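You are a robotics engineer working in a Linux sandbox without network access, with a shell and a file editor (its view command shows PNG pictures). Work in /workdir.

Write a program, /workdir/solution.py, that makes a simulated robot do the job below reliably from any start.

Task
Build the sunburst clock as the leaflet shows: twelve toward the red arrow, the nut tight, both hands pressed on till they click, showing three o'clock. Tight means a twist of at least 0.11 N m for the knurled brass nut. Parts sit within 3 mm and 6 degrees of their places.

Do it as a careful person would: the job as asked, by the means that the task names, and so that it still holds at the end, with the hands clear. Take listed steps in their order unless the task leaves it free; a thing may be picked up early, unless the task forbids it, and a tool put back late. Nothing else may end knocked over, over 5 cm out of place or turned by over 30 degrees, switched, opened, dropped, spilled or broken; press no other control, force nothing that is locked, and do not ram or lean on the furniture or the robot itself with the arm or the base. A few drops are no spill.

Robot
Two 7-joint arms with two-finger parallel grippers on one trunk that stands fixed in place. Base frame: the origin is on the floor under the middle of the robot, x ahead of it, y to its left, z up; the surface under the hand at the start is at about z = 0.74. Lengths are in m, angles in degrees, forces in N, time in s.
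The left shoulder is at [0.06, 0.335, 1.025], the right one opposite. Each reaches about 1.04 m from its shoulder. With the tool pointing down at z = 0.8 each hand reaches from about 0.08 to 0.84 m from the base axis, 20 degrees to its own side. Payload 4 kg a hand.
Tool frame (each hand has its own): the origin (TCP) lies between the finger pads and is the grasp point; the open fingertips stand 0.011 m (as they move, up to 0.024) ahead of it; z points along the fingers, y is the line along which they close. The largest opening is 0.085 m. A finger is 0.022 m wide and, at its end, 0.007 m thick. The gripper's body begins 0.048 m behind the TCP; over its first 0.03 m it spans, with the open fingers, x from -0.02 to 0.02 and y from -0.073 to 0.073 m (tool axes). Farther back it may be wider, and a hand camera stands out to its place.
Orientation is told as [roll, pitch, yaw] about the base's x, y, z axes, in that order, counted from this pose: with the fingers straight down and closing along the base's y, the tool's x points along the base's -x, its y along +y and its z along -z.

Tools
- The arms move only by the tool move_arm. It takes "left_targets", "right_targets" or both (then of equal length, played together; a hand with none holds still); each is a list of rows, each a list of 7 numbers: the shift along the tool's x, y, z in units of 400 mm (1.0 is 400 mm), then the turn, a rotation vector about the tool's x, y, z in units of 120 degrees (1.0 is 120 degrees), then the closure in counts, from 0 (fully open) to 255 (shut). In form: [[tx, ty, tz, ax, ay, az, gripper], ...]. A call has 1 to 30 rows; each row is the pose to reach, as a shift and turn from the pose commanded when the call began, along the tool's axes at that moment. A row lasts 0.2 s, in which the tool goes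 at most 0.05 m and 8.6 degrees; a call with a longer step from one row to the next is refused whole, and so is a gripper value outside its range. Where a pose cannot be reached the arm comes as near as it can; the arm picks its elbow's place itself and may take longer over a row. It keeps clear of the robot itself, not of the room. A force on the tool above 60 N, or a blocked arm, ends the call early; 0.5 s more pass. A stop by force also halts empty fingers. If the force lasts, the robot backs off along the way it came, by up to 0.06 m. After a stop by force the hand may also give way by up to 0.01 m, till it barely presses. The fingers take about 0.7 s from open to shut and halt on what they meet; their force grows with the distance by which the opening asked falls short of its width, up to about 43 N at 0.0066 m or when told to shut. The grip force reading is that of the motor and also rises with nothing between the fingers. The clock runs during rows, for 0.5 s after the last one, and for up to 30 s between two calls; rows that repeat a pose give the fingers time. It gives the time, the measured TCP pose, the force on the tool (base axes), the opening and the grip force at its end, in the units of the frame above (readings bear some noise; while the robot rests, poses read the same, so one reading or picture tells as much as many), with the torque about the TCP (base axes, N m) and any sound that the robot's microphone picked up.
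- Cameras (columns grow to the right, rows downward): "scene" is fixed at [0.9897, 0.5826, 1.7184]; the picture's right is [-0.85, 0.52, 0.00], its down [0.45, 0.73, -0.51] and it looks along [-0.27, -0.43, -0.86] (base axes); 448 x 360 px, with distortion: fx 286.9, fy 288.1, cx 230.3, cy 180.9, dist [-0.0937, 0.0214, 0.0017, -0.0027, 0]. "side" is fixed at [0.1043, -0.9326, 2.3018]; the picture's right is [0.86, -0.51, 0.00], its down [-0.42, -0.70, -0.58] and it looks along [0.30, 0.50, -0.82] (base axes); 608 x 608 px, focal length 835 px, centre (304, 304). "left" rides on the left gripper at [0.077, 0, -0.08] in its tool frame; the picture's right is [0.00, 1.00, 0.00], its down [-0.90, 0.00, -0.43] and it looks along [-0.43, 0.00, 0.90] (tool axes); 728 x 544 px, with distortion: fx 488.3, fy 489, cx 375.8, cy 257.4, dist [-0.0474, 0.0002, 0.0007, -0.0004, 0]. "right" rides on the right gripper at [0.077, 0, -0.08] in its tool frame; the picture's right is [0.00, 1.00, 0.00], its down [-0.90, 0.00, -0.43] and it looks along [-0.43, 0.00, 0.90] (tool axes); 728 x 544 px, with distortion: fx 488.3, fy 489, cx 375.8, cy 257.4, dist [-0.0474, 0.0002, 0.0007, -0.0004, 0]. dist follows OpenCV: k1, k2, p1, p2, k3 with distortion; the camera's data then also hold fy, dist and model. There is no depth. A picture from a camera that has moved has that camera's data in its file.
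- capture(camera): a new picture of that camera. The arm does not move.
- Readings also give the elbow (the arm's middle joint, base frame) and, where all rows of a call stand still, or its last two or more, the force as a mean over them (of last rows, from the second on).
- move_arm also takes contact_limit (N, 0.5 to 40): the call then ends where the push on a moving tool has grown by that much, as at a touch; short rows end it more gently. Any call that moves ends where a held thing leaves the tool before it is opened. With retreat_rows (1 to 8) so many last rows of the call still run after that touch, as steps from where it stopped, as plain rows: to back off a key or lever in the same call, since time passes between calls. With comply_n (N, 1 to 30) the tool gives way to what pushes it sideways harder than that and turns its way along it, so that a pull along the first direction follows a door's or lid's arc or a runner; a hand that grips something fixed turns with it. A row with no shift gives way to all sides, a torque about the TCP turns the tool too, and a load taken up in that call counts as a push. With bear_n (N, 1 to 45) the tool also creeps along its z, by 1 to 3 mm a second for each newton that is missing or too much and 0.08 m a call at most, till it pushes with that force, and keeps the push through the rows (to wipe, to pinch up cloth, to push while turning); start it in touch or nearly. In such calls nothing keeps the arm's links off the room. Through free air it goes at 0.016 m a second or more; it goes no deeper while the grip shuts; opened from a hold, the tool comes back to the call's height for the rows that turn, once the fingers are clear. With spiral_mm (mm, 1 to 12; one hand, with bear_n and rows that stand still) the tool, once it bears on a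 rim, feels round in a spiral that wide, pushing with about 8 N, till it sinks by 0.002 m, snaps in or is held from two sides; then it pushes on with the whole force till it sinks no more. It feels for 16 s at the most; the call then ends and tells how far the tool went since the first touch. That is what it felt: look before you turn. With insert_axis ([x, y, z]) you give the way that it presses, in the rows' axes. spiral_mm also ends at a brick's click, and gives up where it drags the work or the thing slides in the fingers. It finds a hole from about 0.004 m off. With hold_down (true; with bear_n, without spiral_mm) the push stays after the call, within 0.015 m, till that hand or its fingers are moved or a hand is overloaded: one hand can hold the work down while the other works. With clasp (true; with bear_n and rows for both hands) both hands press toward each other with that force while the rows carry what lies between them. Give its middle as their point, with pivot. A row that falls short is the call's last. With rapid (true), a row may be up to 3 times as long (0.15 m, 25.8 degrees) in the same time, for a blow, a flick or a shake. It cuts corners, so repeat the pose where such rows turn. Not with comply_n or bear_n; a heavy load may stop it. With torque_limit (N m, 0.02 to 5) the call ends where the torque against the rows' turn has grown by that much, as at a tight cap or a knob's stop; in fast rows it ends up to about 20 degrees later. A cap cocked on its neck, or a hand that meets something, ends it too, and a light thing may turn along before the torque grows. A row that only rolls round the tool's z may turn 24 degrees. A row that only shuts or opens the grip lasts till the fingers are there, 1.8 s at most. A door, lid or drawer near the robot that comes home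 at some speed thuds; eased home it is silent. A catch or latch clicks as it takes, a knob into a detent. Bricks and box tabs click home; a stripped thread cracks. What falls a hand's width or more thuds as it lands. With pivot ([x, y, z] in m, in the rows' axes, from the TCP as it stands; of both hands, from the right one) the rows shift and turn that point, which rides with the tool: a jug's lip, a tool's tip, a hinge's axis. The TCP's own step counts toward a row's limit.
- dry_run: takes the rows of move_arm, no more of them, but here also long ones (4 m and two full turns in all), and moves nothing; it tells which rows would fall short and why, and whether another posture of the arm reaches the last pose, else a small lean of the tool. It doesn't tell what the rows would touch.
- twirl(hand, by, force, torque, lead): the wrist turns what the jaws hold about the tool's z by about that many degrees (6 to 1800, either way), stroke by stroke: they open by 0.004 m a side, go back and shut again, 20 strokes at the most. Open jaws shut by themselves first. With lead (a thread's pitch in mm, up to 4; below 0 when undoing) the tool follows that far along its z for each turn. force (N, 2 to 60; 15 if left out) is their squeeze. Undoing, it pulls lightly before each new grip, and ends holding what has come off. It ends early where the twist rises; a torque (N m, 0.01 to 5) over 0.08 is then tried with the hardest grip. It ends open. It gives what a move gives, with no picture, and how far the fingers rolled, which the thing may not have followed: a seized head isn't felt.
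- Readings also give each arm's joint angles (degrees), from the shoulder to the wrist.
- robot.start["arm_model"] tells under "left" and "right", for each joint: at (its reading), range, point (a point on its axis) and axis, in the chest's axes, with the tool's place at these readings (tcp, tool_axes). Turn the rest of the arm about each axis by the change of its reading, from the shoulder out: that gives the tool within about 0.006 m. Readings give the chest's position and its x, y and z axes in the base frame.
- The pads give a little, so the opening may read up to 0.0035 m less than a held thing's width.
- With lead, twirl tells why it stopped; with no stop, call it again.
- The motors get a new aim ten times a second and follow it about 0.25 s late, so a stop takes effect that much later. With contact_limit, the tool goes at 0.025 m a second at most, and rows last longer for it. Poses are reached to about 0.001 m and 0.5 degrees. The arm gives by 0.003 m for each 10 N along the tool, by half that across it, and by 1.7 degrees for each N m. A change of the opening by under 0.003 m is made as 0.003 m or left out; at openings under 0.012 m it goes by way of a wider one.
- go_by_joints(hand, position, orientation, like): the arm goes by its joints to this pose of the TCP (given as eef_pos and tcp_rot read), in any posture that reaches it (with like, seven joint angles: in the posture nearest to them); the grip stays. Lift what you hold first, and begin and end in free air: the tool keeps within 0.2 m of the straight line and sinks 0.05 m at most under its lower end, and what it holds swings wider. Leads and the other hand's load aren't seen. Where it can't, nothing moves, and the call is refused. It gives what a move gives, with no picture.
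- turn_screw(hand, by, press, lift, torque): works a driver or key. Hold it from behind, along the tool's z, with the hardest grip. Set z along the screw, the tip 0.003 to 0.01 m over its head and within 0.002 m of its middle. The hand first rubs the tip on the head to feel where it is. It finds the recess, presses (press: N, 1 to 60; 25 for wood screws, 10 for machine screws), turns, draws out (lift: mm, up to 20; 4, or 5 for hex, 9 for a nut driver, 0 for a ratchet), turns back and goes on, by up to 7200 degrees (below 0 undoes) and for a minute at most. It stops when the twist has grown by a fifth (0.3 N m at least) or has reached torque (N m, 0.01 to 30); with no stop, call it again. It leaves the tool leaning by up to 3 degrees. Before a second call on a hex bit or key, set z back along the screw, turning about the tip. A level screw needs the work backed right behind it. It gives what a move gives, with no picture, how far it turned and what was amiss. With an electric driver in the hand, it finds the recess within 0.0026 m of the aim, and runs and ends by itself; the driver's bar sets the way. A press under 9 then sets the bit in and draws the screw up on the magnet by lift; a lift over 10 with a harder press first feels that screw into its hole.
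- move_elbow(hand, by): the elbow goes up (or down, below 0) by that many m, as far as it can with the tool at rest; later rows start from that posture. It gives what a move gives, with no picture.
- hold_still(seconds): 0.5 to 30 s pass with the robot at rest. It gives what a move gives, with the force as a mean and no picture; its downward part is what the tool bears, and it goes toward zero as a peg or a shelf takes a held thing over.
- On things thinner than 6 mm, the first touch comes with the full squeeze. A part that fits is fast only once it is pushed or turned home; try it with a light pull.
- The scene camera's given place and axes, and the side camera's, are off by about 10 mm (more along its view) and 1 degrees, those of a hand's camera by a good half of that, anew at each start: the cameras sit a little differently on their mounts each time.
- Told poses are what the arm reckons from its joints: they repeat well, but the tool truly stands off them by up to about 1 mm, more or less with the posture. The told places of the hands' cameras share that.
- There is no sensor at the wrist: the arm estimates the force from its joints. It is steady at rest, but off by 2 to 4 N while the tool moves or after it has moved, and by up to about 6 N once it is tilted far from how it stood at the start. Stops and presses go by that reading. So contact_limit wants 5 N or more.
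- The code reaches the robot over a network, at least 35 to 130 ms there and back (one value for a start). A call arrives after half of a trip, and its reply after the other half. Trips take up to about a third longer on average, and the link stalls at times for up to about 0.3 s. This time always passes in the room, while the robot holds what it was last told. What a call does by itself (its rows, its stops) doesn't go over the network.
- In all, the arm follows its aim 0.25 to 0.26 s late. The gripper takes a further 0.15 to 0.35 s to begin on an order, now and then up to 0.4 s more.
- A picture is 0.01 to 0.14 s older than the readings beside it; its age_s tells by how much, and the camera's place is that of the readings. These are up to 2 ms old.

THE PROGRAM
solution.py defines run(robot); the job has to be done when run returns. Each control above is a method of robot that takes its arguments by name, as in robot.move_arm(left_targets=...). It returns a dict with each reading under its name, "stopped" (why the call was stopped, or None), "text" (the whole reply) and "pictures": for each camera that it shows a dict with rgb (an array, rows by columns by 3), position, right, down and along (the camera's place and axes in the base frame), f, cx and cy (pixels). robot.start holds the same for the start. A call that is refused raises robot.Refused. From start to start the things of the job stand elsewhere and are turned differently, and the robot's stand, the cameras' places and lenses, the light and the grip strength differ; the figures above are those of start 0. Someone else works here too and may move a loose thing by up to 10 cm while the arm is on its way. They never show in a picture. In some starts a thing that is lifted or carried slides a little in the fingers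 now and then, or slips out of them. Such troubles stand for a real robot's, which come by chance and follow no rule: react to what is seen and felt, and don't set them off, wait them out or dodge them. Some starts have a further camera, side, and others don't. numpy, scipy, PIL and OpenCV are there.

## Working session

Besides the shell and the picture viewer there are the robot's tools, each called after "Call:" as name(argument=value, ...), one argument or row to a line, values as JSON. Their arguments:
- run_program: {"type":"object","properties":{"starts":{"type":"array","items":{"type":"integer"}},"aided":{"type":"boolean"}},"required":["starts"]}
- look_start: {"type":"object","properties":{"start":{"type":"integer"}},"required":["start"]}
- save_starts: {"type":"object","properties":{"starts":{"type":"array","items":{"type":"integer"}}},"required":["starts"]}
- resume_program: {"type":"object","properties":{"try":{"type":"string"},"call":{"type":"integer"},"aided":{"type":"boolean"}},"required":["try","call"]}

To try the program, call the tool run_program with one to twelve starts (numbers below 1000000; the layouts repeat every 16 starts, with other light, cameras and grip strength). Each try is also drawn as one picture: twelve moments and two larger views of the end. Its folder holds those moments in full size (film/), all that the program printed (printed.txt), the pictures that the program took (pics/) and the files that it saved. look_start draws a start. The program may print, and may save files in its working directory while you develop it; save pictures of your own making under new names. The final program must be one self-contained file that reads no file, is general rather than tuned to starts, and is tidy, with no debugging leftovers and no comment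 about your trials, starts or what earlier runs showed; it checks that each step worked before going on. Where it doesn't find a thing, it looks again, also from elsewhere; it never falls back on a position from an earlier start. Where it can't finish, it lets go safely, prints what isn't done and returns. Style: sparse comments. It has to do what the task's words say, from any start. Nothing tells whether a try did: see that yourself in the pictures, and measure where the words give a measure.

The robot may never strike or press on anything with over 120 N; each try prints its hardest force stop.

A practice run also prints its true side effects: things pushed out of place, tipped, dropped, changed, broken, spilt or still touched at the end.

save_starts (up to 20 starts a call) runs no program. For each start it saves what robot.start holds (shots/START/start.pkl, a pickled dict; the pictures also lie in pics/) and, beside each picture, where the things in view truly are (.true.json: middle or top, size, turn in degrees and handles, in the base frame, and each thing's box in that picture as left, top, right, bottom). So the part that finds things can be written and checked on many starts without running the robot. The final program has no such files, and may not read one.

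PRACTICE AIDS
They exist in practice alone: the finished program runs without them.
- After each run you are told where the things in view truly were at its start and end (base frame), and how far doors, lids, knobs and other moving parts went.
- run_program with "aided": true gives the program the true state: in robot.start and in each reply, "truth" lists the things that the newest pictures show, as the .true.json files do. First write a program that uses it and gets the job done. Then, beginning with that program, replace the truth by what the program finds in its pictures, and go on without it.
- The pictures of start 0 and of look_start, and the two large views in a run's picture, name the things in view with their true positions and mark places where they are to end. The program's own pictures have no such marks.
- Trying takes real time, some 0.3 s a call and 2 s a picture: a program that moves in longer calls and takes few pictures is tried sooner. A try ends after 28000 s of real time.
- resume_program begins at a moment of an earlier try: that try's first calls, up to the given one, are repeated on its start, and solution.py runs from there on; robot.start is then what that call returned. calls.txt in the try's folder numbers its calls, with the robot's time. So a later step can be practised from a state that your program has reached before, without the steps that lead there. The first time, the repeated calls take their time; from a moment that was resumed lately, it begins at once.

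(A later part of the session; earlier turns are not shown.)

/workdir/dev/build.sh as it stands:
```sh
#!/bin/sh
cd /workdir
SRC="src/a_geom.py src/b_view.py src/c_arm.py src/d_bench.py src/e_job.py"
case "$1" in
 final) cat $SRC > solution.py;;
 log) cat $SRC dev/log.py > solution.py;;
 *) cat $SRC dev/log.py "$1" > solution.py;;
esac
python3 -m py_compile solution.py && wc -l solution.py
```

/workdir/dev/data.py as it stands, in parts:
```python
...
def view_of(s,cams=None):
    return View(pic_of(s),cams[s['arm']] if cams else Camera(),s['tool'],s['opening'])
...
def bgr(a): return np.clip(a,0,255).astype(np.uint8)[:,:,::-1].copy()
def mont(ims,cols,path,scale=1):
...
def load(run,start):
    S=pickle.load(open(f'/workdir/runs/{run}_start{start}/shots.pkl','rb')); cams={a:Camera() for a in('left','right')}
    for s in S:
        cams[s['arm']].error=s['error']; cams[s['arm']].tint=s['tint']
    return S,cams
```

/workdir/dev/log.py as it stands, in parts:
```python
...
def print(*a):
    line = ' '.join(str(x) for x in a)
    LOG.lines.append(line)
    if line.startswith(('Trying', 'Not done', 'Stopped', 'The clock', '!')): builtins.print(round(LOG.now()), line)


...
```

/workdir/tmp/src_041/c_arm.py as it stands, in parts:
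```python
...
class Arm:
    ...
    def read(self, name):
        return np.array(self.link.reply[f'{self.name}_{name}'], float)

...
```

Call:
resume_program(
  try="041_start149",
  call=469,
  aided=true,
)

```text
start 149: the program ran to its end; ended at 986 s after 19 calls; force stops 0; side effects: none; picture: runs/043_start149/film.png
truly, at the start (base frame, m): long gold ray middle [0.642, 0.389, 0.758], turned -75.0 degrees; long gold ray middle [0.656, 0.339, 0.758], turned -75.0 degrees; long gold ray middle [0.67, 0.289, 0.758], turned -75.0 degrees; long gold ray middle [0.683, 0.239, 0.758], turned -75.0 degrees; short brown ray middle [0.595, -0.183, 0.758], turned -90.0 degrees; short brown ray middle [0.595, -0.235, 0.758], turned -90.0 degrees; short brown ray middle [0.595, -0.287, 0.758], turned -90.0 degrees; short brown ray middle [0.595, -0.339, 0.758], turned -90.0 degrees; clock dial middle [0.878, 0.293, 0.747], turned 153.0 degrees; plaited bezel middle [0.745, -0.257, 0.746], turned 105.0 degrees; knurled brass nut middle [0.61, 0.07, 0.744], turned -97.0 degrees; short red hand middle [0.594, 0.001, 0.744], turned 62.0 degrees; long black hand middle [0.631, -0.064, 0.744], turned -69.0 degrees; ray rest middle [0.592, -0.261, 0.749], turned -90.0 degrees
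truly, at the end (base frame, m): long gold ray middle [0.748, 0.15, 0.764], turned -3.0 degrees; long gold ray middle [0.646, 0.052, 0.765], turned 89.0 degrees; long gold ray middle [0.744, -0.049, 0.766], turned -180.0 degrees; long gold ray middle [0.844, 0.047, 0.766], turned -91.0 degrees; short brown ray middle [0.805, 0.108, 0.766], turned -44.0 degrees; short brown ray middle [0.683, -0.009, 0.765], turned 135.0 degrees; short brown ray middle [0.688, 0.112, 0.767], turned 42.0 degrees; short brown ray middle [0.802, -0.009, 0.765], turned -136.0 degrees; clock dial middle [0.745, 0.051, 0.784], turned -92.0 degrees; plaited bezel middle [0.745, 0.052, 0.784], turned -139.0 degrees; knurled brass nut middle [0.745, 0.05, 0.795], turned -2.0 degrees; short red hand middle [0.594, 0.001, 0.744], turned 62.0 degrees; long black hand middle [0.727, -0.412, 0.744], turned -92.0 degrees; clock hub middle [0.745, 0.05, 0.778], turned -92.0 degrees; leaflet middle [1.009, -0.033, 0.873], turned -97.0 degrees; ray rest middle [0.66, 0.313, 0.749], turned -75.0 degrees
956 ! 956 n27 c156 [742.4  51.7 818.7] open 23.1 grip 11 [-3.1 -0.9  1. ] 0.11 
958 ! 958 n1 c156 [742.3  51.8 818.6] open 32.9 grip 0 [-1.6  2.3  0.7] -0.09 
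959 ! 959 n4 c156 [742.9  50.6 818.9] open 32.9 grip 0 [-1.1  0.8  1.2] 0.03 
962 ! 962 n27 c156 [743.5  52.8 819.3] open 23.4 grip 13 [0.3 2.8 1.3] 0.16 
964 ! 964 n1 c156 [743.4  52.3 819.6] open 32.9 grip 0 [-2.   2.2  1.4] 0.04 
966 ! 966 n9 c156 [743.3  50.3 818.5] open 32.9 grip 0 [0.3 1.7 0.5] 0.06 
973 ! 973 n27 c156 [742.8  50.4 818.5] open 33.3 grip 0 [-3.   1.1 -0.2] 0.06 
980 ! 980 n27 c156 [742.8  49.9 818.1] open 33.3 grip 0 [-1.4  1.4  1. ] 0.03 
981 ! 981 n2 c156 [742.4  50.9 847.8] open 33.3 grip 0 [-0.7  0.4  0.1] -0.03 
981 ! 981 n1 c156 [742.5  50.8 864.2] open 33.3 grip 0 [-0.9  1.  -0.4] -0.16 
984 ! 984 n9 c156 [ 710.9   64.6 1006.1] open 33.3 grip 0 [-2.   1.7  0.1] 0.03 
985 ! 985 n1 c0 [ 710.9   64.6 1006. ] open 85.1 grip 0 [-1.9  1.7  0.1] 0.03 
 945 take nut l c0 [745  51 792] 5/5
     hub [744.4  51.2] -1.1 0:-2.0 -90:-1.7 180:-1.8 90:-2.4 45:-1.4 -45:-1.9 -135:1.4 135:0.0 dial:-0.6 bezel:1.7 nut:0.0
```

```bash
cd /workdir && dev/build.sh log
```

```text
1648 solution.py
```

Call:
run_program(
  starts=[160,161,174,175,165,171,167],
)

```text
start 160: the program ran to its end; ended at 879 s after 497 calls; force stops 0; side effects: none; picture: runs/044_start160/film.png
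truly, at the start (base frame, m): long gold ray middle [0.709, 0.274, 0.758], turned -84.0 degrees; long gold ray middle [0.714, 0.222, 0.758], turned -84.0 degrees; long gold ray middle [0.72, 0.17, 0.758], turned -84.0 degrees; long gold ray middle [0.725, 0.119, 0.758], turned -84.0 degrees; short brown ray middle [0.599, -0.279, 0.758], turned -74.0 degrees; short brown ray middle [0.613, -0.329, 0.758], turned -74.0 degrees; short brown ray middle [0.627, -0.379, 0.758], turned -74.0 degrees; short brown ray middle [0.64, -0.429, 0.758], turned -74.0 degrees; clock dial middle [0.871, 0.426, 0.747], turned -131.0 degrees; plaited bezel middle [0.796, -0.217, 0.746], turned -55.0 degrees; knurled brass nut middle [0.507, 0.168, 0.744], turned 114.0 degrees; short red hand middle [0.519, -0.319, 0.744], turned -92.0 degrees; long black hand middle [0.575, -0.032, 0.744], turned 21.0 degrees; ray rest middle [0.617, -0.354, 0.749], turned -74.0 degrees; clock hub middle [0.695, 0.0, 0.778], turned -90.0 degrees
truly, at the end (base frame, m): long gold ray middle [0.597, -0.001, 0.765], turned 90.0 degrees; long gold ray middle [0.795, 0.0, 0.766], turned -90.0 degrees; long gold ray middle [0.697, 0.099, 0.764], turned -3.0 degrees; long gold ray middle [0.695, -0.099, 0.766], turned 178.0 degrees; short brown ray middle [0.755, 0.059, 0.766], turned -46.0 degrees; short brown ray middle [0.638, -0.059, 0.765], turned 138.0 degrees; short brown ray middle [0.754, -0.059, 0.765], turned -137.0 degrees; short brown ray middle [0.637, 0.058, 0.767], turned 46.0 degrees; clock dial middle [0.696, 0.0, 0.784], turned -89.0 degrees; plaited bezel middle [0.696, 0.0, 0.784], turned -124.0 degrees; knurled brass nut middle [0.696, 0.0, 0.795], turned 35.0 degrees; short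 red hand middle [0.696, -0.013, 0.805], turned -90.0 degrees; long black hand middle [0.717, 0.0, 0.813], turned -89.0 degrees; ray rest middle [0.616, -0.354, 0.749], turned -74.0 degrees
203 Trying again: a ray missed its hole
879 The clock is built.

start 161: the program ran to its end; ended at 958 s after 539 calls; force stops 0; side effects: none; picture: runs/044_start161/film.png
truly, at the start (base frame, m): long gold ray middle [0.621, 0.472, 0.758], turned -104.0 degrees; long gold ray middle [0.608, 0.421, 0.758], turned -104.0 degrees; long gold ray middle [0.596, 0.371, 0.758], turned -104.0 degrees; long gold ray middle [0.584, 0.32, 0.758], turned -104.0 degrees; short brown ray middle [0.578, -0.143, 0.758], turned -96.0 degrees; short brown ray middle [0.573, -0.194, 0.758], turned -96.0 degrees; short brown ray middle [0.568, -0.246, 0.758], turned -96.0 degrees; short brown ray middle [0.563, -0.298, 0.758], turned -96.0 degrees; clock dial middle [0.763, 0.253, 0.747], turned 110.0 degrees; plaited bezel middle [0.785, -0.202, 0.746], turned 49.0 degrees; knurled brass nut middle [0.581, 0.164, 0.744], turned 158.0 degrees; short red hand middle [0.663, -0.404, 0.744], turned -152.0 degrees; long black hand middle [0.531, -0.415, 0.744], turned -106.0 degrees; ray rest middle [0.568, -0.22, 0.749], turned -96.0 degrees; ray rest middle [0.6, 0.396, 0.749], turned -104.0 degrees; clock hub middle [0.695, 0.05, 0.778], turned -90.0 degrees
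truly, at the end (base frame, m): long gold ray middle [0.694, 0.149, 0.764], turned 1.0 degrees; long gold ray middle [0.696, -0.049, 0.766], turned 179.0 degrees; long gold ray middle [0.597, 0.05, 0.765], turned 89.0 degrees; long gold ray middle [0.795, 0.051, 0.766], turned -89.0 degrees; short brown ray middle [0.755, -0.008, 0.765], turned -135.0 degrees; short brown ray middle [0.755, 0.11, 0.766], turned -47.0 degrees; short brown ray middle [0.637, -0.01, 0.765], turned 134.0 degrees; short brown ray middle [0.636, 0.108, 0.767], turned 48.0 degrees; clock dial middle [0.696, 0.05, 0.784], turned -89.0 degrees; plaited bezel middle [0.697, 0.05, 0.784], turned 59.0 degrees; knurled brass nut middle [0.696, 0.05, 0.795], turned -171.0 degrees; short red hand middle [0.696, 0.037, 0.805], turned -88.0 degrees; long black hand middle [0.717, 0.05, 0.813], turned -91.0 degrees; ray rest middle [0.599, 0.397, 0.749], turned -104.0 degrees; ray rest middle [0.568, -0.221, 0.749], turned -96.0 degrees
852 Trying again: the grip missed (long black hand)
958 The clock is built.

start 174: the program ran to its end; ended at 814 s after 449 calls; force stops 0; side effects: none; picture: runs/044_start174/film.png
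truly, at the start (base frame, m): long gold ray middle [0.565, 0.329, 0.758], turned -88.0 degrees; long gold ray middle [0.567, 0.277, 0.758], turned -88.0 degrees; long gold ray middle [0.568, 0.225, 0.758], turned -88.0 degrees; long gold ray middle [0.57, 0.173, 0.758], turned -88.0 degrees; short brown ray middle [0.586, -0.261, 0.758], turned -94.0 degrees; short brown ray middle [0.582, -0.313, 0.758], turned -94.0 degrees; short brown ray middle [0.579, -0.365, 0.758], turned -94.0 degrees; short brown ray middle [0.576, -0.417, 0.758], turned -94.0 degrees; clock dial middle [0.787, 0.145, 0.747], turned -120.0 degrees; plaited bezel middle [0.771, -0.273, 0.746], turned 16.0 degrees; knurled brass nut middle [0.642, 0.106, 0.744], turned 166.0 degrees; short red hand middle [0.753, -0.513, 0.744], turned -177.0 degrees; long black hand middle [0.505, -0.338, 0.744], turned -176.0 degrees; ray rest middle [0.565, 0.251, 0.749], turned -88.0 degrees; ray rest middle [0.578, -0.339, 0.749], turned -94.0 degrees; clock hub middle [0.695, -0.05, 0.778], turned -90.0 degrees
truly, at the end (base frame, m): long gold ray middle [0.696, 0.051, 0.764], turned -1.0 degrees; long gold ray middle [0.697, -0.148, 0.766], turned -178.0 degrees; long gold ray middle [0.596, -0.051, 0.765], turned 91.0 degrees; long gold ray middle [0.795, -0.048, 0.766], turned -88.0 degrees; short brown ray middle [0.755, 0.011, 0.766], turned -44.0 degrees; short brown ray middle [0.638, -0.108, 0.765], turned 139.0 degrees; short brown ray middle [0.755, -0.108, 0.765], turned -134.0 degrees; short brown ray middle [0.637, 0.01, 0.767], turned 45.0 degrees; clock dial middle [0.696, -0.049, 0.784], turned -89.0 degrees; plaited bezel middle [0.697, -0.047, 0.784], turned 89.0 degrees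; knurled brass nut middle [0.696, -0.05, 0.795], turned -127.0 degrees; short red hand middle [0.696, -0.063, 0.805], turned -90.0 degrees; long black hand middle [0.717, -0.049, 0.813], turned -89.0 degrees; ray rest middle [0.577, -0.336, 0.749], turned -93.0 degrees; ray rest middle [0.564, 0.251, 0.749], turned -88.0 degrees
814 The clock is built.

start 175: the program ran to its end; ended at 858 s after 473 calls; force stops 0; side effects: none; picture: runs/044_start175/film.png
truly, at the start (base frame, m): long gold ray middle [0.556, 0.405, 0.758], turned -80.0 degrees; long gold ray middle [0.565, 0.353, 0.758], turned -80.0 degrees; long gold ray middle [0.574, 0.302, 0.758], turned -80.0 degrees; long gold ray middle [0.583, 0.251, 0.758], turned -80.0 degrees; short brown ray middle [0.534, -0.173, 0.758], turned -91.0 degrees; short brown ray middle [0.533, -0.225, 0.758], turned -91.0 degrees; short brown ray middle [0.533, -0.277, 0.758], turned -91.0 degrees; short brown ray middle [0.532, -0.329, 0.758], turned -91.0 degrees; clock dial middle [0.762, 0.244, 0.747], turned 10.0 degrees; plaited bezel middle [0.783, -0.178, 0.746], turned 60.0 degrees; knurled brass nut middle [0.591, -0.024, 0.744], turned 91.0 degrees; short red hand middle [0.567, -0.099, 0.744], turned 122.0 degrees; long black hand middle [0.636, -0.35, 0.744], turned -10.0 degrees; ray rest middle [0.53, -0.251, 0.749], turned -91.0 degrees; ray rest middle [0.567, 0.327, 0.749], turned -80.0 degrees; clock hub middle [0.695, 0.0, 0.778], turned -90.0 degrees
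truly, at the end (base frame, m): long gold ray middle [0.696, 0.098, 0.764], turned 1.0 degrees; long gold ray middle [0.695, -0.099, 0.766], turned 180.0 degrees; long gold ray middle [0.596, 0.0, 0.765], turned 92.0 degrees; long gold ray middle [0.795, -0.002, 0.766], turned -90.0 degrees; short brown ray middle [0.637, 0.058, 0.767], turned 46.0 degrees; short brown ray middle [0.755, 0.057, 0.766], turned -45.0 degrees; short brown ray middle [0.636, -0.059, 0.765], turned 134.0 degrees; short brown ray middle [0.754, -0.06, 0.765], turned -136.0 degrees; clock dial middle [0.696, 0.0, 0.784], turned -91.0 degrees; plaited bezel middle [0.697, 0.0, 0.784], turned 87.0 degrees; knurled brass nut middle [0.695, -0.001, 0.795], turned 53.0 degrees; short red hand middle [0.695, -0.014, 0.805], turned -90.0 degrees; long black hand middle [0.717, -0.001, 0.813], turned -90.0 degrees; ray rest middle [0.566, 0.328, 0.749], turned -80.0 degrees; ray rest middle [0.529, -0.249, 0.749], turned -90.0 degrees
539 Trying again: the grip missed (nut)
858 The clock is built.

start 165: the program ran to its end; ended at 507 s after 287 calls; force stops 0; side effects: none; picture: runs/044_start165/film.png
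truly, at the start (base frame, m): long gold ray middle [0.642, 0.389, 0.758], turned -75.0 degrees; long gold ray middle [0.656, 0.339, 0.758], turned -75.0 degrees; long gold ray middle [0.67, 0.289, 0.758], turned -75.0 degrees; long gold ray middle [0.683, 0.239, 0.758], turned -75.0 degrees; short brown ray middle [0.595, -0.183, 0.758], turned -90.0 degrees; short brown ray middle [0.595, -0.235, 0.758], turned -90.0 degrees; short brown ray middle [0.595, -0.287, 0.758], turned -90.0 degrees; short brown ray middle [0.595, -0.339, 0.758], turned -90.0 degrees; clock dial middle [0.878, 0.293, 0.747], turned 153.0 degrees; plaited bezel middle [0.745, -0.257, 0.746], turned 105.0 degrees; knurled brass nut middle [0.61, 0.07, 0.744], turned -97.0 degrees; short red hand middle [0.594, 0.001, 0.744], turned 62.0 degrees; long black hand middle [0.631, -0.064, 0.744], turned -69.0 degrees; ray rest middle [0.66, 0.313, 0.749], turned -75.0 degrees; ray rest middle [0.592, -0.261, 0.749], turned -90.0 degrees; clock hub middle [0.745, 0.05, 0.778], turned -90.0 degrees
truly, at the end (base frame, m): long gold ray middle [0.747, 0.149, 0.764], turned 0.0 degrees; long gold ray middle [0.646, 0.051, 0.765], turned 90.0 degrees; long gold ray middle [0.744, -0.049, 0.766], turned 180.0 degrees; long gold ray middle [0.844, 0.047, 0.766], turned -91.0 degrees; short brown ray middle [0.783, 0.386, 0.747], turned -90.0 degrees; short brown ray middle [0.594, -0.233, 0.757], turned -90.0 degrees; short brown ray middle [0.593, -0.285, 0.757], turned -90.0 degrees; short brown ray middle [0.593, -0.337, 0.757], turned -90.0 degrees; clock dial middle [0.878, 0.293, 0.747], turned 153.0 degrees; plaited bezel middle [0.745, -0.257, 0.746], turned 105.0 degrees; knurled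 brass nut middle [0.585, 0.19, 0.744], turned -97.0 degrees; short red hand middle [0.594, 0.001, 0.744], turned 62.0 degrees; long black hand middle [0.727, -0.406, 0.744], turned -80.0 degrees; ray rest middle [0.591, -0.258, 0.749], turned -90.0 degrees; ray rest middle [0.659, 0.315, 0.749], turned -74.0 degrees
328 Trying again: the fingers met something on the way down
365 Trying again: the hub is not where it was
421 Trying again: a part slid in the fingers (short brown rays)
468 Trying again: the hub is not where it was
503 Stopped: the hub is not where it was
506 Not done: short brown rays: not in place; dial: not in place; bezel: not in place; nut: not in place; short red hand: not in place; long black hand: not in place

start 171: the program ran to its end; ended at 816 s after 462 calls; force stops 0; side effects: none; picture: runs/044_start171/film.png
truly, at the start (base frame, m): long gold ray middle [0.623, 0.567, 0.758], turned -74.0 degrees; long gold ray middle [0.638, 0.517, 0.758], turned -74.0 degrees; long gold ray middle [0.653, 0.467, 0.758], turned -74.0 degrees; long gold ray middle [0.667, 0.417, 0.758], turned -74.0 degrees; short brown ray middle [0.614, -0.081, 0.758], turned -98.0 degrees; short brown ray middle [0.607, -0.133, 0.758], turned -98.0 degrees; short brown ray middle [0.6, -0.184, 0.758], turned -98.0 degrees; short brown ray middle [0.593, -0.236, 0.758], turned -98.0 degrees; clock dial middle [0.874, 0.335, 0.747], turned -147.0 degrees; plaited bezel middle [0.874, -0.142, 0.746], turned 70.0 degrees; knurled brass nut middle [0.583, 0.265, 0.744], turned -58.0 degrees; short red hand middle [0.686, 0.011, 0.744], turned -106.0 degrees; long black hand middle [0.758, -0.32, 0.744], turned -126.0 degrees; ray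 rest middle [0.601, -0.158, 0.749], turned -98.0 degrees; ray rest middle [0.643, 0.491, 0.749], turned -74.0 degrees; clock hub middle [0.745, 0.15, 0.778], turned -90.0 degrees
truly, at the end (base frame, m): long gold ray middle [0.844, 0.149, 0.766], turned -91.0 degrees; long gold ray middle [0.746, 0.249, 0.764], turned 0.0 degrees; long gold ray middle [0.748, 0.05, 0.766], turned -178.0 degrees; long gold ray middle [0.647, 0.148, 0.765], turned 92.0 degrees; short brown ray middle [0.806, 0.092, 0.765], turned -136.0 degrees; short brown ray middle [0.804, 0.209, 0.766], turned -43.0 degrees; short brown ray middle [0.686, 0.208, 0.767], turned 46.0 degrees; short brown ray middle [0.688, 0.09, 0.765], turned 136.0 degrees; clock dial middle [0.746, 0.149, 0.784], turned -89.0 degrees; plaited bezel middle [0.744, 0.15, 0.784], turned 134.0 degrees; knurled brass nut middle [0.746, 0.15, 0.795], turned -117.0 degrees; short red hand middle [0.746, 0.136, 0.805], turned -89.0 degrees; long black hand middle [0.767, 0.149, 0.813], turned -90.0 degrees; ray rest middle [0.642, 0.491, 0.749], turned -74.0 degrees
448 ! go right [686. 169. 856.] 65 19 miss [ 0.4  0.3 -1.4] [0.3 0.2 0. ] [ 33.  72. -14.  21.   5.  71.  29.]
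448 Trying again: a part slipped from the fingers (bezel)
816 The clock is built.

start 167: the program ran to its end; ended at 994 s after 544 calls; force stops 0; side effects: none; picture: runs/044_start167/film.png
truly, at the start (base frame, m): long gold ray middle [0.607, 0.392, 0.758], turned -99.0 degrees; long gold ray middle [0.598, 0.341, 0.758], turned -99.0 degrees; long gold ray middle [0.59, 0.289, 0.758], turned -99.0 degrees; long gold ray middle [0.582, 0.238, 0.758], turned -99.0 degrees; short brown ray middle [0.594, -0.172, 0.758], turned -92.0 degrees; short brown ray middle [0.592, -0.224, 0.758], turned -92.0 degrees; short brown ray middle [0.59, -0.276, 0.758], turned -92.0 degrees; short brown ray middle [0.588, -0.328, 0.758], turned -92.0 degrees; clock dial middle [0.815, 0.267, 0.747], turned 46.0 degrees; plaited bezel middle [0.76, -0.41, 0.746], turned -132.0 degrees; knurled brass nut middle [0.748, 0.478, 0.744], turned 168.0 degrees; short red hand middle [0.662, -0.173, 0.744], turned -99.0 degrees; long black hand middle [0.781, -0.094, 0.744], turned 63.0 degrees; ray rest middle [0.589, -0.25, 0.749], turned -92.0 degrees; ray rest middle [0.592, 0.315, 0.749], turned -99.0 degrees; clock hub middle [0.695, 0.05, 0.778], turned -90.0 degrees
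truly, at the end (base frame, m): long gold ray middle [0.697, 0.148, 0.764], turned -3.0 degrees; long gold ray middle [0.697, -0.05, 0.766], turned -179.0 degrees; long gold ray middle [0.596, 0.049, 0.765], turned 91.0 degrees; long gold ray middle [0.795, 0.05, 0.766], turned -87.0 degrees; short brown ray middle [0.755, -0.01, 0.765], turned -135.0 degrees; short brown ray middle [0.755, 0.109, 0.766], turned -44.0 degrees; short brown ray middle [0.636, -0.009, 0.765], turned 134.0 degrees; short brown ray middle [0.637, 0.107, 0.767], turned 45.0 degrees; clock dial middle [0.696, 0.049, 0.784], turned -90.0 degrees; plaited bezel middle [0.695, 0.049, 0.784], turned -48.0 degrees; knurled brass nut middle [0.696, 0.049, 0.795], turned 162.0 degrees; short red hand middle [0.696, 0.036, 0.805], turned -89.0 degrees; long black hand middle [0.717, 0.049, 0.813], turned -90.0 degrees; ray rest middle [0.59, 0.315, 0.749], turned -99.0 degrees; ray rest middle [0.588, -0.251, 0.749], turned -92.0 degrees
440 Trying again: the grip missed (dial)
538 ! go right [ 704. -436.  852.] -65 0 miss [-0.5 -0.6  0.2] [-0.1  0.  -0. ] [ -4.  57.  15.  51. -13.  74. -49.]
538 Trying again: a part slipped from the fingers (bezel)
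899 ! go right [693.  48. 857.] 30 9 miss [165.3 -69.9 -29.8] [-7.3  1.8 48.1] [ 10.  66. -14.  40.   6.  72.  62.]
899 Trying again: a part slipped from the fingers (long black hand)
994 The clock is built.
```

```bash
cd /workdir && cut -c1-200 runs/044_start165/log.txt | sed -n '/^ 2[5-9][0-9] /,$p' | head -90; cat dev/data.py
```

```text
 284 insert 90
 284 take long l c21 [644 389 757] 0/0
      shot 32 reach_for
     again True [-2.8  2.1  0. ] 0.5
      shot 33 carry
     held [-0.4  0.   0. ] 0.0
      shot 34 inspect
     hub [746.4  49.3] -1.1 0:-1.5 -90:-1.7 180:-2.9 90:-3.6
     forces 0.6(-0.1) -1.5(-1.2) 0.3(1.0)
 315 insert 45
 315 take short l c31 [ 590 -185  747] 10/18
      shot 35 reach_for
     again True [1.8 2.  0. ] -0.0
Trying again: the fingers met something on the way down
      shot 36 inspect
     hub [746.6  49.1] -1.1 0:-1.7 -90:-1.8 180:-2.9 90:-3.7
      shot 37 overview
      shot 38 overview
      shot 39 overview
      shot 40 overview
     stock long rest[662 315 740] short rest[ 589 -239  740] dial[881 293 740] bezel[ 744 -258  740] short[ 594 -285  758] short[ 593 -181  754] short[ 594 -233  758] short[ 593 -337  757] nut[585 190
 353 insert -45
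      shot 41 inspect
Trying again: the hub is not where it was
      shot 42 inspect
     hub [746.6  49.3] -1.1 0:-1.7 -90:-1.8 180:-2.9 90:-3.6
      shot 43 overview
      shot 44 overview
      shot 45 overview
      shot 46 overview
     stock long rest[662 315 740] short rest[677 317 740] dial[881 293 740] bezel[ 745 -258  740] short[ 591 -289  747] short[ 590 -236  747] short[ 590 -183  747] short[ 590 -335  747] nut[585 190 74
 388 insert 45
 388 take short l c28 [ 590 -183  747] 5/16
      shot 47 reach_for
     again True [2.1 2.1 0. ] -0.1
      shot 48 carry
Trying again: a part slid in the fingers (short brown rays)
 421 put_away
      shot 49 inspect
     hub [746.6  49.5] -1.1 0:-1.6 -90:-1.8 180:-2.9 90:-3.6
      shot 50 overview
      shot 51 overview
      shot 52 overview
      shot 53 overview
     stock long rest[662 315 740] short rest[677 317 740] dial[881 292 740] bezel[ 744 -258  740] short[785 385 747] short[ 589 -289  747] short[ 589 -236  747] short[ 589 -335  747] nut[585 190 740] 
 456 insert -45
      shot 54 inspect
Trying again: the hub is not where it was
      shot 55 inspect
     hub [746.5  49.4] -1.1 0:-1.7 -90:-1.8 180:-3.0 90:-3.6
      shot 56 overview
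      shot 57 overview
      shot 58 overview
      shot 59 overview
     stock long rest[663 309 740] short rest[677 317 740] dial[881 292 740] bezel[ 745 -258  740] short[785 385 747] short[ 589 -290  747] short[ 589 -236  747] short[ 588 -335  747] nut[585 190 740] 
 491 insert -45
      shot 60 inspect
Stopped: the hub is not where it was
Not done: short brown rays: not in place; dial: not in place; bezel: not in place; nut: not in place; short red hand: not in place; long black hand: not in place
peak MB 198
import sys,pickle,glob,time,os
for f in ('src/a_geom.py','src/b_view.py','src/d_bench.py'): exec(open('/workdir/'+f).read())
def from_truth(t):
    n=t['name']; c=np.array(t['centre'])*1000; a=t['yaw']+90
    if 'hub' in n: return Thing('hub',pose(*c,a))
    if 'rest' in n: return Thing('long rest' if t['size'][1]>0.08 else 'short rest',pose(c[0],c[1],c[2]-9,a))
    if 'ray' in n: return Thing(n.split()[0],pose(c[0],c[1],757.5 if abs(c[2]-758)<1 else c[2],a))
    if 'dial' in n: return Thing('dial',pose(c[0],c[1],t['foot_top_z'][0]*1000,a))
    if 'bezel' in n: return Thing('bezel',pose(c[0],c[1],c[2]-6,a))
    if 'nut' in n: return Thing('nut',pose(c[0],c[1],c[2]-4,a))
    if 'red' in n: return Thing('red',pose(c[0],c[1],c[2]-4,a-90)@pose(-13.7))
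    if 'black' in n: return Thing('black',pose(c[0],c[1],c[2]-4,a)@pose(-21.7))
RUNS={int(p.split('start')[1]):p for p in sorted(glob.glob('/workdir/runs/020_start*')+glob.glob('/workdir/runs/022_start*'))}
def shots(run):
    return pickle.load(open((RUNS[run] if isinstance(run,int) else run)+'/shots.pkl','rb'))
def pic_of(s):
    p=dict(s['pic']); p['rgb']=cv2.imdecode(p['rgb'],1); return p
def view_of(s,cams=None):
    return View(pic_of(s),cams[s['arm']] if cams else Camera(),s['tool'],s['opening'])
def cams_of(r,S,calibrated=True):
    cams={a:Camera() for a in ('left','right')}
    for s in S[:4]: view_of(s,cams)
    if calibrated:
        for a in cams: cams[a].error=MOUNTS[r,a]
    return cams
def things_of(s): return [t for t in map(from_truth,s['truth'] or []) if t]
def bgr(a): return np.clip(a,0,255).astype(np.uint8)[:,:,::-1].copy()
def mont(ims,cols,path,scale=1):
    h=max(i.shape[0] for i in ims); w=max(i.shape[1] for i in ims)
    rows=(len(ims)+cols-1)//cols
    M=np.zeros((rows*h,cols*w,3),np.uint8)
    for k,i in enumerate(ims):
        if i.ndim==2: i=np.dstack([i]*3)
        M[k//cols*h:k//cols*h+i.shape[0],k%cols*w:k%cols*w+i.shape[1]]=i
    if scale!=1: M=cv2.resize(M,None,fx=scale,fy=scale,interpolation=cv2.INTER_AREA if scale<1 else cv2.INTER_CUBIC)
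    cv2.imwrite(path,M)
def overlay(v,things,grip=False,sc=1,col=(0,255,0),im=None):
    if im is None: im=cv2.resize(bgr(v.rgb),None,fx=sc,fy=sc,interpolation=cv2.INTER_CUBIC)
    def hull(P,col):
        uv=(v.pixel(P)+0.5)*sc-0.5
        if np.abs(uv).max()>1e4: return
        cv2.polylines(im,[(cv2.convexHull(np.ascontiguousarray(uv,np.float32))*16).astype(np.int32)],True,col,1,cv2.LINE_AA,4)
    for t in things:
        for c,P in SHAPES[t.kind]: hull(place(t.T,P),col)
    if grip:
        for P in gripper(v.opening): hull(place(v.tool,P),(0,255,255))
    return im
MOUNTS=pickle.load(open('/workdir/dev/mounts.pkl','rb')) if os.path.exists('/workdir/dev/mounts.pkl') else {}
def start_view(i,a):
    import json
    st=pickle.load(open(f'/workdir/shots/{i}/start.pkl','rb')); r,p,y=st[a+'_tcp_rot']
    tool=pose(*1000*np.array(st[a+'_eef_pos']),y,0,p)@pose(roll=r)@pose(yaw=180)@DOWN
    t=json.load(open(f'/workdir/shots/{i}/pics/000_{a}.true.json')); t=t if isinstance(t,list) else t['things']
    return View(st['pictures'][a],Camera(),tool,85.2),[x for x in map(from_truth,t) if x]

def err(kind,T,true):
    dy=wrap(yaw_of(T)-yaw_of(true))
    if 'rest' in kind: dy=wrap(2*dy)/2
    if kind in('nut','bezel'): dy=0
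    return np.r_[at(T)-at(true),dy]
def bench_of(s):
    b=Bench(); w=s['world']; b.table=w['table']; b.hub=Thing('hub',w['hub'].copy()); b.loose=[Thing(k,T.copy()) for k,T in w['loose']]
    b.fitted={key:Thing(k,T.copy()) for key,(k,T) in w['fitted'].items()}; b.fast=set(w['fast']); return b
def table(R,names='dx dy dz dyaw'):
    for k in R:
        a=np.array(R[k],float); e=a[:,:4]; d=norm(e[:,:2],axis=1); w=d.argmax()
        print('%-10s n%3d'%(k,len(a)),'mean',e.mean(0),'sd',e.std(0),'xy90/max',np.percentile(d,(90,100)),'at',a[w,4:].astype(int),'yawmax %.1f'%np.abs(e[:,3]).max(),a[np.abs(e[:,3]).argmax(),4:].astype(int))
import collections
np.set_printoptions(precision=2,suppress=True,linewidth=200)
def load(run,start):
    S=pickle.load(open(f'/workdir/runs/{run}_start{start}/shots.pkl','rb')); cams={a:Camera() for a in('left','right')}
    for s in S:
        cams[s['arm']].error=s['error']; cams[s['arm']].tint=s['tint']
    return S,cams
```

```bash
cd /workdir && grep -v shot runs/044_start165/log.txt | cut -c1-330 | head -32; cat > tmp/t.py <<'EOF'
exec(open('/workdir/dev/data.py').read())
S,cams=load('044',165)
print([(i,s['tag'],s['arm']) for i,s in enumerate(S) if s['tag'] in('overview','inspect')])
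ims=[bgr(view_of(S[i],cams).rgb) for i in (2,3,36,41,45,46)]
mont(ims,3,'/workdir/v/a.png',0.7)
print({a:(c.tint,c.error) for a,c in cams.items()})
EOF
python3 tmp/t.py; sed -n 40,85p src/b_view.py
```

```text
     stock long rest[662 313 740] short rest[675 315 740] dial[881 292 740] bezel[ 745 -258  740] long[685 238 757] long[671 288 757] long[644 389 757] long[657 339 757] short[ 591 -292  747] short[ 590 -185  747] short[ 590 -239  747] short[ 590 -337  747] nut[611  69 740] red[587 -12 740] black[610 -73 740] lacking []
     cams [-0.4  1.7  1.3  0.1  0.2  0.2] [ 2.9 -4.1 16.7 -0.2  0.2 -0.1] hub [744.6  49.6 778. ]
  82 put_aside nut
  82 take nut l c15 [611  69 740] 0/0
     again True [-1.   0.5  0. ] 0.0
     held [-1.7  0.   0. ] 0.0
      113 stopped in row 4 (left hand): the force on the tool changed by as much as was asked; the commanded pose now li []
 115 put_aside black
 115 take black r c35 [610 -73 740] 0/0
     again True [0.2 1.4 0. ] 0.2
     held [-0.1  0.   0. ] 0.0
     lane 135
     lane 135
     shove [854.  52. 864.] 28 [ 0.   0.2 -0.2]
     shove [855.  55. 852.] 28 [ 1.1  0.8 -1.2]
     shove [854.  54. 774.] 26 [-0.4  0.9  0.9]
     shove [910.  55. 770.] 39 [-0.5  0.6  1.1]
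     shove [854.  53. 789.] 26 [-0.8 -1.  -0.1]
     shove [855.  55. 850.] 28 [-0.3  0.6 -1.3]
     lane 182
     hub [746.6  49.8] 0.0
 182 insert 0
 182 take long l c28 [685 238 757] 25/32
     again True [-0.8  0.4  0. ] 0.0
     held [-1.7  0.   0. ] 0.0
     hub [746.3  49.8] 0.2 0:-1.7
     forces 0.4(-0.2) -0.6(-0.1) 0.2(-0.4)
 213 insert -90
 213 take long l c23 [671 288 757] 10/18
     again True [-1.2  0.9  0. ] -0.1
     held [-0.6  0.   0. ] 0.0
     hub [746.1  50.5] 0.0 0:-1.8 -90:-1.8
[(0, 'overview', 'left'), (1, 'overview', 'left'), (2, 'overview', 'right'), (3, 'overview', 'right'), (22, 'inspect', 'left'), (25, 'inspect', 'left'), (28, 'inspect', 'left'), (31, 'inspect', 'left'), (34, 'inspect', 'left'), (36, 'inspect', 'left'), (37, 'overview', 'left'), (38, 'overview', 'left'), (39, 'overview', 'right'), (40, 'overview', 'right'), (41, 'inspect', 'right'), (42, 'inspect', 'left'), (43, 'overview', 'left'), (44, 'overview', 'left'), (45, 'overview', 'right'), (46, 'overview', 'right'), (49, 'inspect', 'left'), (50, 'overview', 'left'), (51, 'overview', 'left'), (52, 'overview', 'right'), (53, 'overview', 'right'), (54, 'inspect', 'right'), (55, 'inspect', 'left'), (56, 'overview', 'left'), (57, 'overview', 'left'), (58, 'overview', 'right'), (59, 'overview', 'right'), (60, 'inspect', 'right')]
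{'left': (array([-0.15, -0.01,  0.16], dtype=float32), array([-0.44,  1.67,  1.32,  0.13,  0.2 ,  0.16])), 'right': (array([-0.12,  0.01,  0.1 ], dtype=float32), array([ 2.91, -4.14, 16.71, -0.17,  0.2 , -0.07]))}
    'dial': [('gold', rings((10, 14), 8, 10), ring(25, 5, 16)),
             ('white', ring(30, 3, 16), ring(13, 8, 8)),
             ('red', rows((47, 50), (-1, 1), 3, 3), rows((48, 48), (-11, 11), 3, 1))],
    'bezel': [('braid', rings((61, 66), 6, 24), rings((50, 77), 6, 24))],
    'nut': [('warm', rings((7.5, 9.5), 5, 10), ring(16, 4, 16))],
    'red': hand_pattern('red', 15, 29, 8),
    'black': hand_pattern('dark', 20, 42, 7),
    'long': [*stick_pattern('gold', HALF['long']), cap_pattern('white', HALF['long'], 4)],
    'short': [cap_pattern('red', HALF['short'], 40), *stick_pattern('brown', HALF['short'])],
    'long rest': rest_pattern(49),
    'short rest': rest_pattern(33),
}
FLANKS = {'long': PATTERNS['long'][:2], 'short': PATTERNS['short'][1:3]}
ENDS = {'long': [('gold', rows((38, 42), (-2, 2), 0, 1), rows((45, 49), (-2, 2), 0, 1))], 'short': PATTERNS['short'][:1]}
MOUNTED = {**PATTERNS, 'black': hand_pattern('ink', 20, 42, 7)}
ANY_TURN = np.arange(0, 360, 4.0)
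# The step and the turns of a search, and the score that is enough.
SEARCH = {'hub': (6, ANY_TURN, 0.3), 'long rest': (6, ANY_TURN[:45], 0.35), 'short rest': (6, ANY_TURN[:45], 0.35),
          'dial': (3, ANY_TURN, 0.4), 'bezel': (3, [0], 0.5), 'long': (2.5, ANY_TURN, 0.4), 'short': (2, ANY_TURN, 0.4),
          'nut': (2, [0], 0.7), 'red': (1.5, ANY_TURN, 0.6), 'black': (2, ANY_TURN, 0.68)}
WORK_AREA = (430, 1000), (-650, 650)
FLAT = (5, 5, 0, 5, 0, 0)  # how far a pose may stray in x, y, z, yaw, roll and pitch


def ramp(x, low, high):
    return np.clip((x - low) / (high - low), 0, 1)


class Camera:
    def __init__(self):
        self.error = np.zeros(6)  # of its mount: shift and turn
        self.tint = None          # the colour that the table has in its pictures


class View:
    """A hand camera's picture, freed from distortion."""

    def __init__(self, picture, camera, tool, opening):
        self.K = np.array([[picture['f'], 0, picture['cx']], [0, picture.get('fy', picture['f']), picture['cy']], [0, 0, 1]])
        self.rgb = cv2.undistort(np.array(picture['rgb'], np.uint8), self.K, np.array(picture.get('dist', np.zeros(5)), float))
        self.camera, self.tool, self.opening = camera, tool, opening
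        self.told = np.eye(4)
        self.told[:3, :3] = Rotation.from_matrix(np.array([picture[k] for k in ('right', 'down', 'along')]).T).as_matrix()
        self.told[:3, 3] = place(tool, CAMERA[None])[0]
        if camera.tint is None:
            colours = np.log(cv2.blur(np.float32(self.rgb), (7, 7)) + 8).reshape(-1, 3)
```

View /workdir/v/a.png

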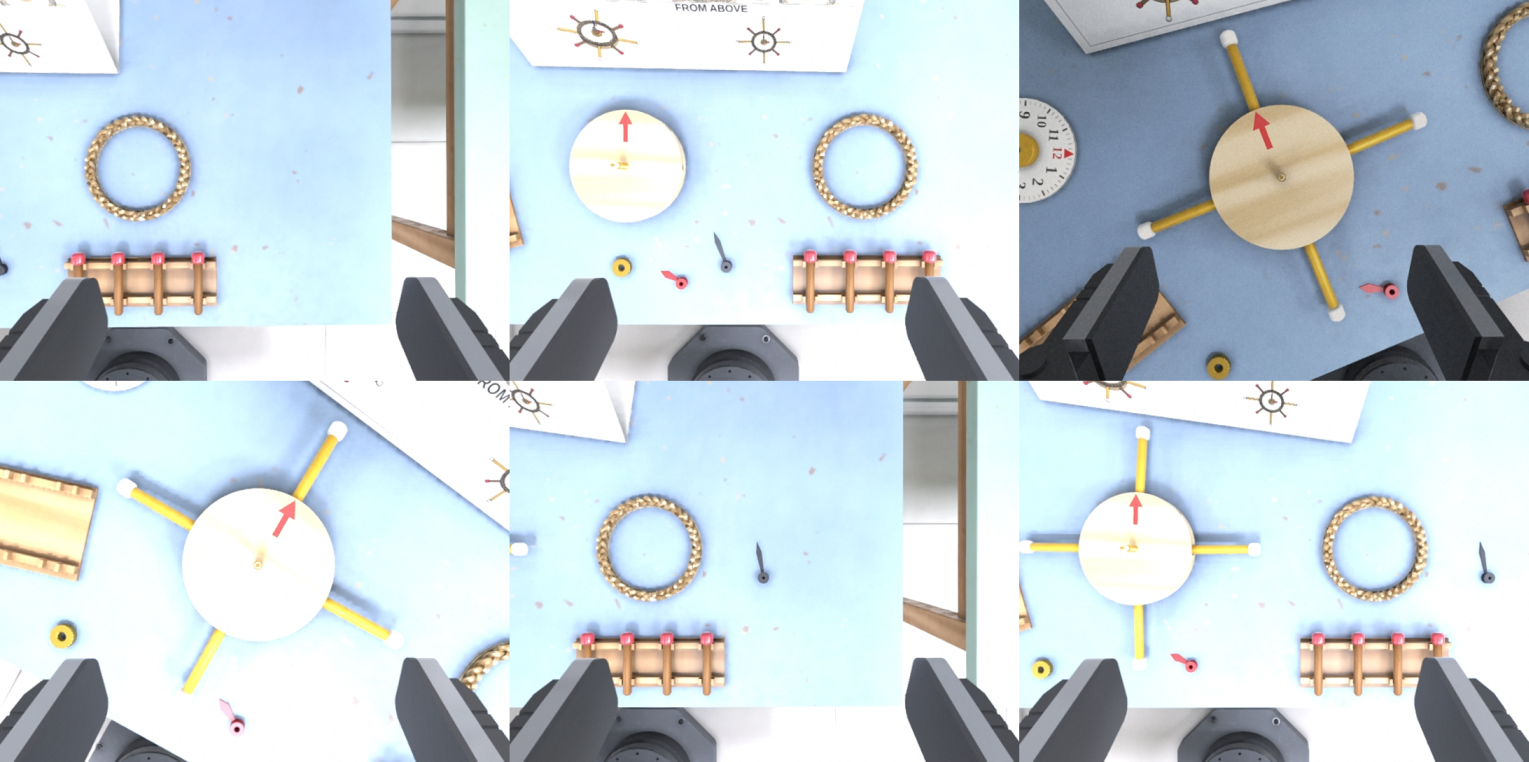

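```bash
cd /workdir && sed -n 85,143p src/b_view.py; ls shots | tr '\n' ' '; ls dev; du -sh runs; df -h . | tail -1
```

```text
            colours = np.log(cv2.blur(np.float32(self.rgb), (7, 7)) + 8).reshape(-1, 3)
            bluest = np.argsort(colours[:, 0] - colours[:, 2])[len(colours) // 20:len(colours) // 3]
            camera.tint = colours[bluest].mean(0) - colours[bluest].mean()

    @property
    def T(self):
        return self.told @ turned(self.camera.error[3:], self.camera.error[:3])

    def pixel(self, points, T=np.eye(4)):
        M = (self.K @ (inv(self.T) @ T)[..., :3, :]).astype(np.float32)
        h = M[..., :3] @ points.T.astype(np.float32) + M[..., 3:]
        return np.swapaxes(h[..., :2, :] / np.maximum(h[..., 2:, :], 1), -1, -2)

    def scale(self, T):
        """Pixels to the millimetre at a pose."""
        return self.K[0, 0] / max((inv(self.T) @ T)[2, 3], 50)

    def pick(self, image, uv):
        u, v = [np.clip(uv[..., k] + 0.5, 0, image.shape[1 - k] - 1).astype(np.int32) for k in (0, 1)]
        return image[v, u]

    @cached_property
    def layers(self):
        rgb = np.float32(self.rgb)
        r, g, b = np.moveaxis(np.log(cv2.GaussianBlur(rgb, (0, 0), 0.8) + 8) - self.camera.tint, -1, 0)
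        rg, gb, light = r - g, g - b, (r + g + b) / 3
        shade = cv2.morphologyEx(cv2.blur(light, (7, 7)), cv2.MORPH_CLOSE, np.ones((75, 75))) - light
        grain = np.sqrt(np.abs(cv2.cornerMinEigenVal(light, 9)))
        bleached = ramp(rgb[..., 1] - rgb[..., 2], 6, 20) * (rgb[..., 1] > 247)
        red, gold, grey = ramp(rg - gb, 0.15, 0.45), ramp(gb - rg, 0.25, 0.45), ramp(rg + gb, 0.55, 0.4)
        warm = np.maximum(ramp(gb, 0.17, 0.29), bleached) * (1 - red)
        dark = ramp(shade + 2 * np.clip(rg + gb, 0, 0.15), 0.35, 0.6) * grey
        layers = {'red': red, 'gold': gold, 'dark': dark, 'warm': warm, 'braid': warm * ramp(grain, 0.02, 0.045),
                  'brown': 5 * ramp(rg + gb, 0.4, 1.4) * (1 - red) * (1 - gold),  # only its contrast tells it from wood
                  'ink': 2 * ramp(shade, 0.3, 1.3) * grey,                        # darker than a shadow on the dial
                  'white': ramp(rg + gb, 0.08, 0.18) * grey * (1 - dark), 'table': ramp(rg + gb, 0.17, 0.11)}
        return {colour: np.uint8(50 * layer) for colour, layer in layers.items()}

    def share(self, colour):
        """How much each pixel has of a colour; 1 is plenty."""
        return self.layers[colour] / np.float32(50)

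    def contrast(self, colour, uv):
        """Values at these pixels that are higher for the colour than for its surroundings."""
        rgb = np.float32(cv2.remap(self.rgb, np.float32(uv), None, cv2.INTER_LINEAR))
        r, g, b = np.moveaxis(rgb * np.exp((-0.12, 0, 0.14) - self.camera.tint), -1, 0)
        return {'warm': r - b, 'gap': b - r, 'gold': g - b, 'red': r - g, 'brown': -b, 'dark': -g, 'white': np.minimum(r, b),
                'shiny': rgb / 2, 'bore': rgb / 2}[colour]  # these two may differ in any way

    def open_area(self, covers=()):
        """The pixels that show neither the fingers nor any of these solids."""
        hidden = np.pad(np.zeros(np.subtract(self.rgb.shape[:2], 4), np.uint8), 2, constant_values=1)
        for points in [place(self.tool, finger) for finger in gripper(self.opening)] + list(covers):
            uv = self.pixel(points)
            if np.abs(uv).max() < 1e4:
                cv2.fillConvexPoly(hidden, cv2.convexHull(np.round(uv).astype(np.int32)), 1)
        return cv2.dilate(hidden, np.ones((5, 5))) == 0

    def match(self, pattern, poses, covers=(), turns=np.eye(4)[None]):
0 1 10 100 101 102 103 104 105 106 107 108 109 11 110 111 112 113 114 115 116 117 118 119 12 120 121 122 123 124 125 126 127 128 129 13 130 131 132 133 134 135 136 137 138 139 14 15 2 3 4 5 6 7 8 9 aided.py
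b_view_old.py
ba.pkl
base.py
brief.sh
brown.py
build.sh
cal0.py
cal1.py
caps.py
cls.py
data.py
det1.py
e_job_old.py
exp_common.py
kin.py
lib0.py
lib1.py
log.py
mont.py
mounts.pkl
mounts1.pkl
ov.py
plantest.py
restore.py
stats.py
t_025.py
t_clock.py
t_held.py
t_pre.py
t_stock.py
vis0.py
4.7G	runs
/dev/vda        252G  6.5G   75G   8% /
```

Call:
save_starts(
  starts=[165,1000,1001,1002,1003,1004,1005,1006,1007,1008,1009,1010,1011,1012,1013,1014,1015,1016,1017,1018],
)

```text
shots/165: start.pkl, pics/000_scene.true.json, pics/000_right.true.json, pics/000_left.true.json, pics/000_side.true.json
shots/1000: start.pkl, pics/000_scene.true.json, pics/000_right.true.json, pics/000_left.true.json, pics/000_side.true.json
shots/1001: start.pkl, pics/000_scene.true.json, pics/000_right.true.json, pics/000_left.true.json, pics/000_side.true.json
shots/1002: start.pkl, pics/000_scene.true.json, pics/000_right.true.json, pics/000_left.true.json, pics/000_side.true.json
shots/1003: start.pkl, pics/000_scene.true.json, pics/000_right.true.json, pics/000_left.true.json, pics/000_side.true.json
shots/1004: start.pkl, pics/000_scene.true.json, pics/000_right.true.json, pics/000_left.true.json, pics/000_side.true.json
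shots/1005: start.pkl, pics/000_scene.true.json, pics/000_right.true.json, pics/000_left.true.json, pics/000_side.true.json
shots/1006: start.pkl, pics/000_scene.true.json, pics/000_right.true.json, pics/000_left.true.json, pics/000_side.true.json
shots/1007: start.pkl, pics/000_scene.true.json, pics/000_right.true.json, pics/000_left.true.json, pics/000_side.true.json
shots/1008: start.pkl, pics/000_scene.true.json, pics/000_right.true.json, pics/000_left.true.json, pics/000_side.true.json
shots/1009: start.pkl, pics/000_scene.true.json, pics/000_right.true.json, pics/000_left.true.json, pics/000_side.true.json
shots/1010: start.pkl, pics/000_scene.true.json, pics/000_right.true.json, pics/000_left.true.json, pics/000_side.true.json
shots/1011: start.pkl, pics/000_scene.true.json, pics/000_right.true.json, pics/000_left.true.json, pics/000_side.true.json
shots/1012: start.pkl, pics/000_scene.true.json, pics/000_right.true.json, pics/000_left.true.json, pics/000_side.true.json
shots/1013: start.pkl, pics/000_scene.true.json, pics/000_right.true.json, pics/000_left.true.json, pics/000_side.true.json
shots/1014: start.pkl, pics/000_scene.true.json, pics/000_right.true.json, pics/000_left.true.json, pics/000_side.true.json
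shots/1015: start.pkl, pics/000_scene.true.json, pics/000_right.true.json, pics/000_left.true.json, pics/000_side.true.json
shots/1016: start.pkl, pics/000_scene.true.json, pics/000_right.true.json, pics/000_left.true.json, pics/000_side.true.json
shots/1017: start.pkl, pics/000_scene.true.json, pics/000_right.true.json, pics/000_left.true.json, pics/000_side.true.json
shots/1018: start.pkl, pics/000_scene.true.json, pics/000_right.true.json, pics/000_left.true.json, pics/000_side.true.json
```

Call:
save_starts(
  starts=[1019,1020,1021,1022,1023,1024,1025,1026,1027,1028,1029,1030,1031,1032,1033,1034,1035,1036,1037,1038],
)

```text
shots/1019: start.pkl, pics/000_scene.true.json, pics/000_right.true.json, pics/000_left.true.json, pics/000_side.true.json
shots/1020: start.pkl, pics/000_scene.true.json, pics/000_right.true.json, pics/000_left.true.json, pics/000_side.true.json
shots/1021: start.pkl, pics/000_scene.true.json, pics/000_right.true.json, pics/000_left.true.json, pics/000_side.true.json
shots/1022: start.pkl, pics/000_scene.true.json, pics/000_right.true.json, pics/000_left.true.json, pics/000_side.true.json
shots/1023: start.pkl, pics/000_scene.true.json, pics/000_right.true.json, pics/000_left.true.json, pics/000_side.true.json
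shots/1024: start.pkl, pics/000_scene.true.json, pics/000_right.true.json, pics/000_left.true.json, pics/000_side.true.json
shots/1025: start.pkl, pics/000_scene.true.json, pics/000_right.true.json, pics/000_left.true.json, pics/000_side.true.json
shots/1026: start.pkl, pics/000_scene.true.json, pics/000_right.true.json, pics/000_left.true.json, pics/000_side.true.json
shots/1027: start.pkl, pics/000_scene.true.json, pics/000_right.true.json, pics/000_left.true.json, pics/000_side.true.json
shots/1028: start.pkl, pics/000_scene.true.json, pics/000_right.true.json, pics/000_left.true.json, pics/000_side.true.json
shots/1029: start.pkl, pics/000_scene.true.json, pics/000_right.true.json, pics/000_left.true.json, pics/000_side.true.json
shots/1030: start.pkl, pics/000_scene.true.json, pics/000_right.true.json, pics/000_left.true.json, pics/000_side.true.json
shots/1031: start.pkl, pics/000_scene.true.json, pics/000_right.true.json, pics/000_left.true.json, pics/000_side.true.json
shots/1032: start.pkl, pics/000_scene.true.json, pics/000_right.true.json, pics/000_left.true.json, pics/000_side.true.json
shots/1033: start.pkl, pics/000_scene.true.json, pics/000_right.true.json, pics/000_left.true.json, pics/000_side.true.json
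shots/1034: start.pkl, pics/000_scene.true.json, pics/000_right.true.json, pics/000_left.true.json, pics/000_side.true.json
shots/1035: start.pkl, pics/000_scene.true.json, pics/000_right.true.json, pics/000_left.true.json, pics/000_side.true.json
shots/1036: start.pkl, pics/000_scene.true.json, pics/000_right.true.json, pics/000_left.true.json, pics/000_side.true.json
shots/1037: start.pkl, pics/000_scene.true.json, pics/000_right.true.json, pics/000_left.true.json, pics/000_side.true.json
shots/1038: start.pkl, pics/000_scene.true.json, pics/000_right.true.json, pics/000_left.true.json, pics/000_side.true.json
```

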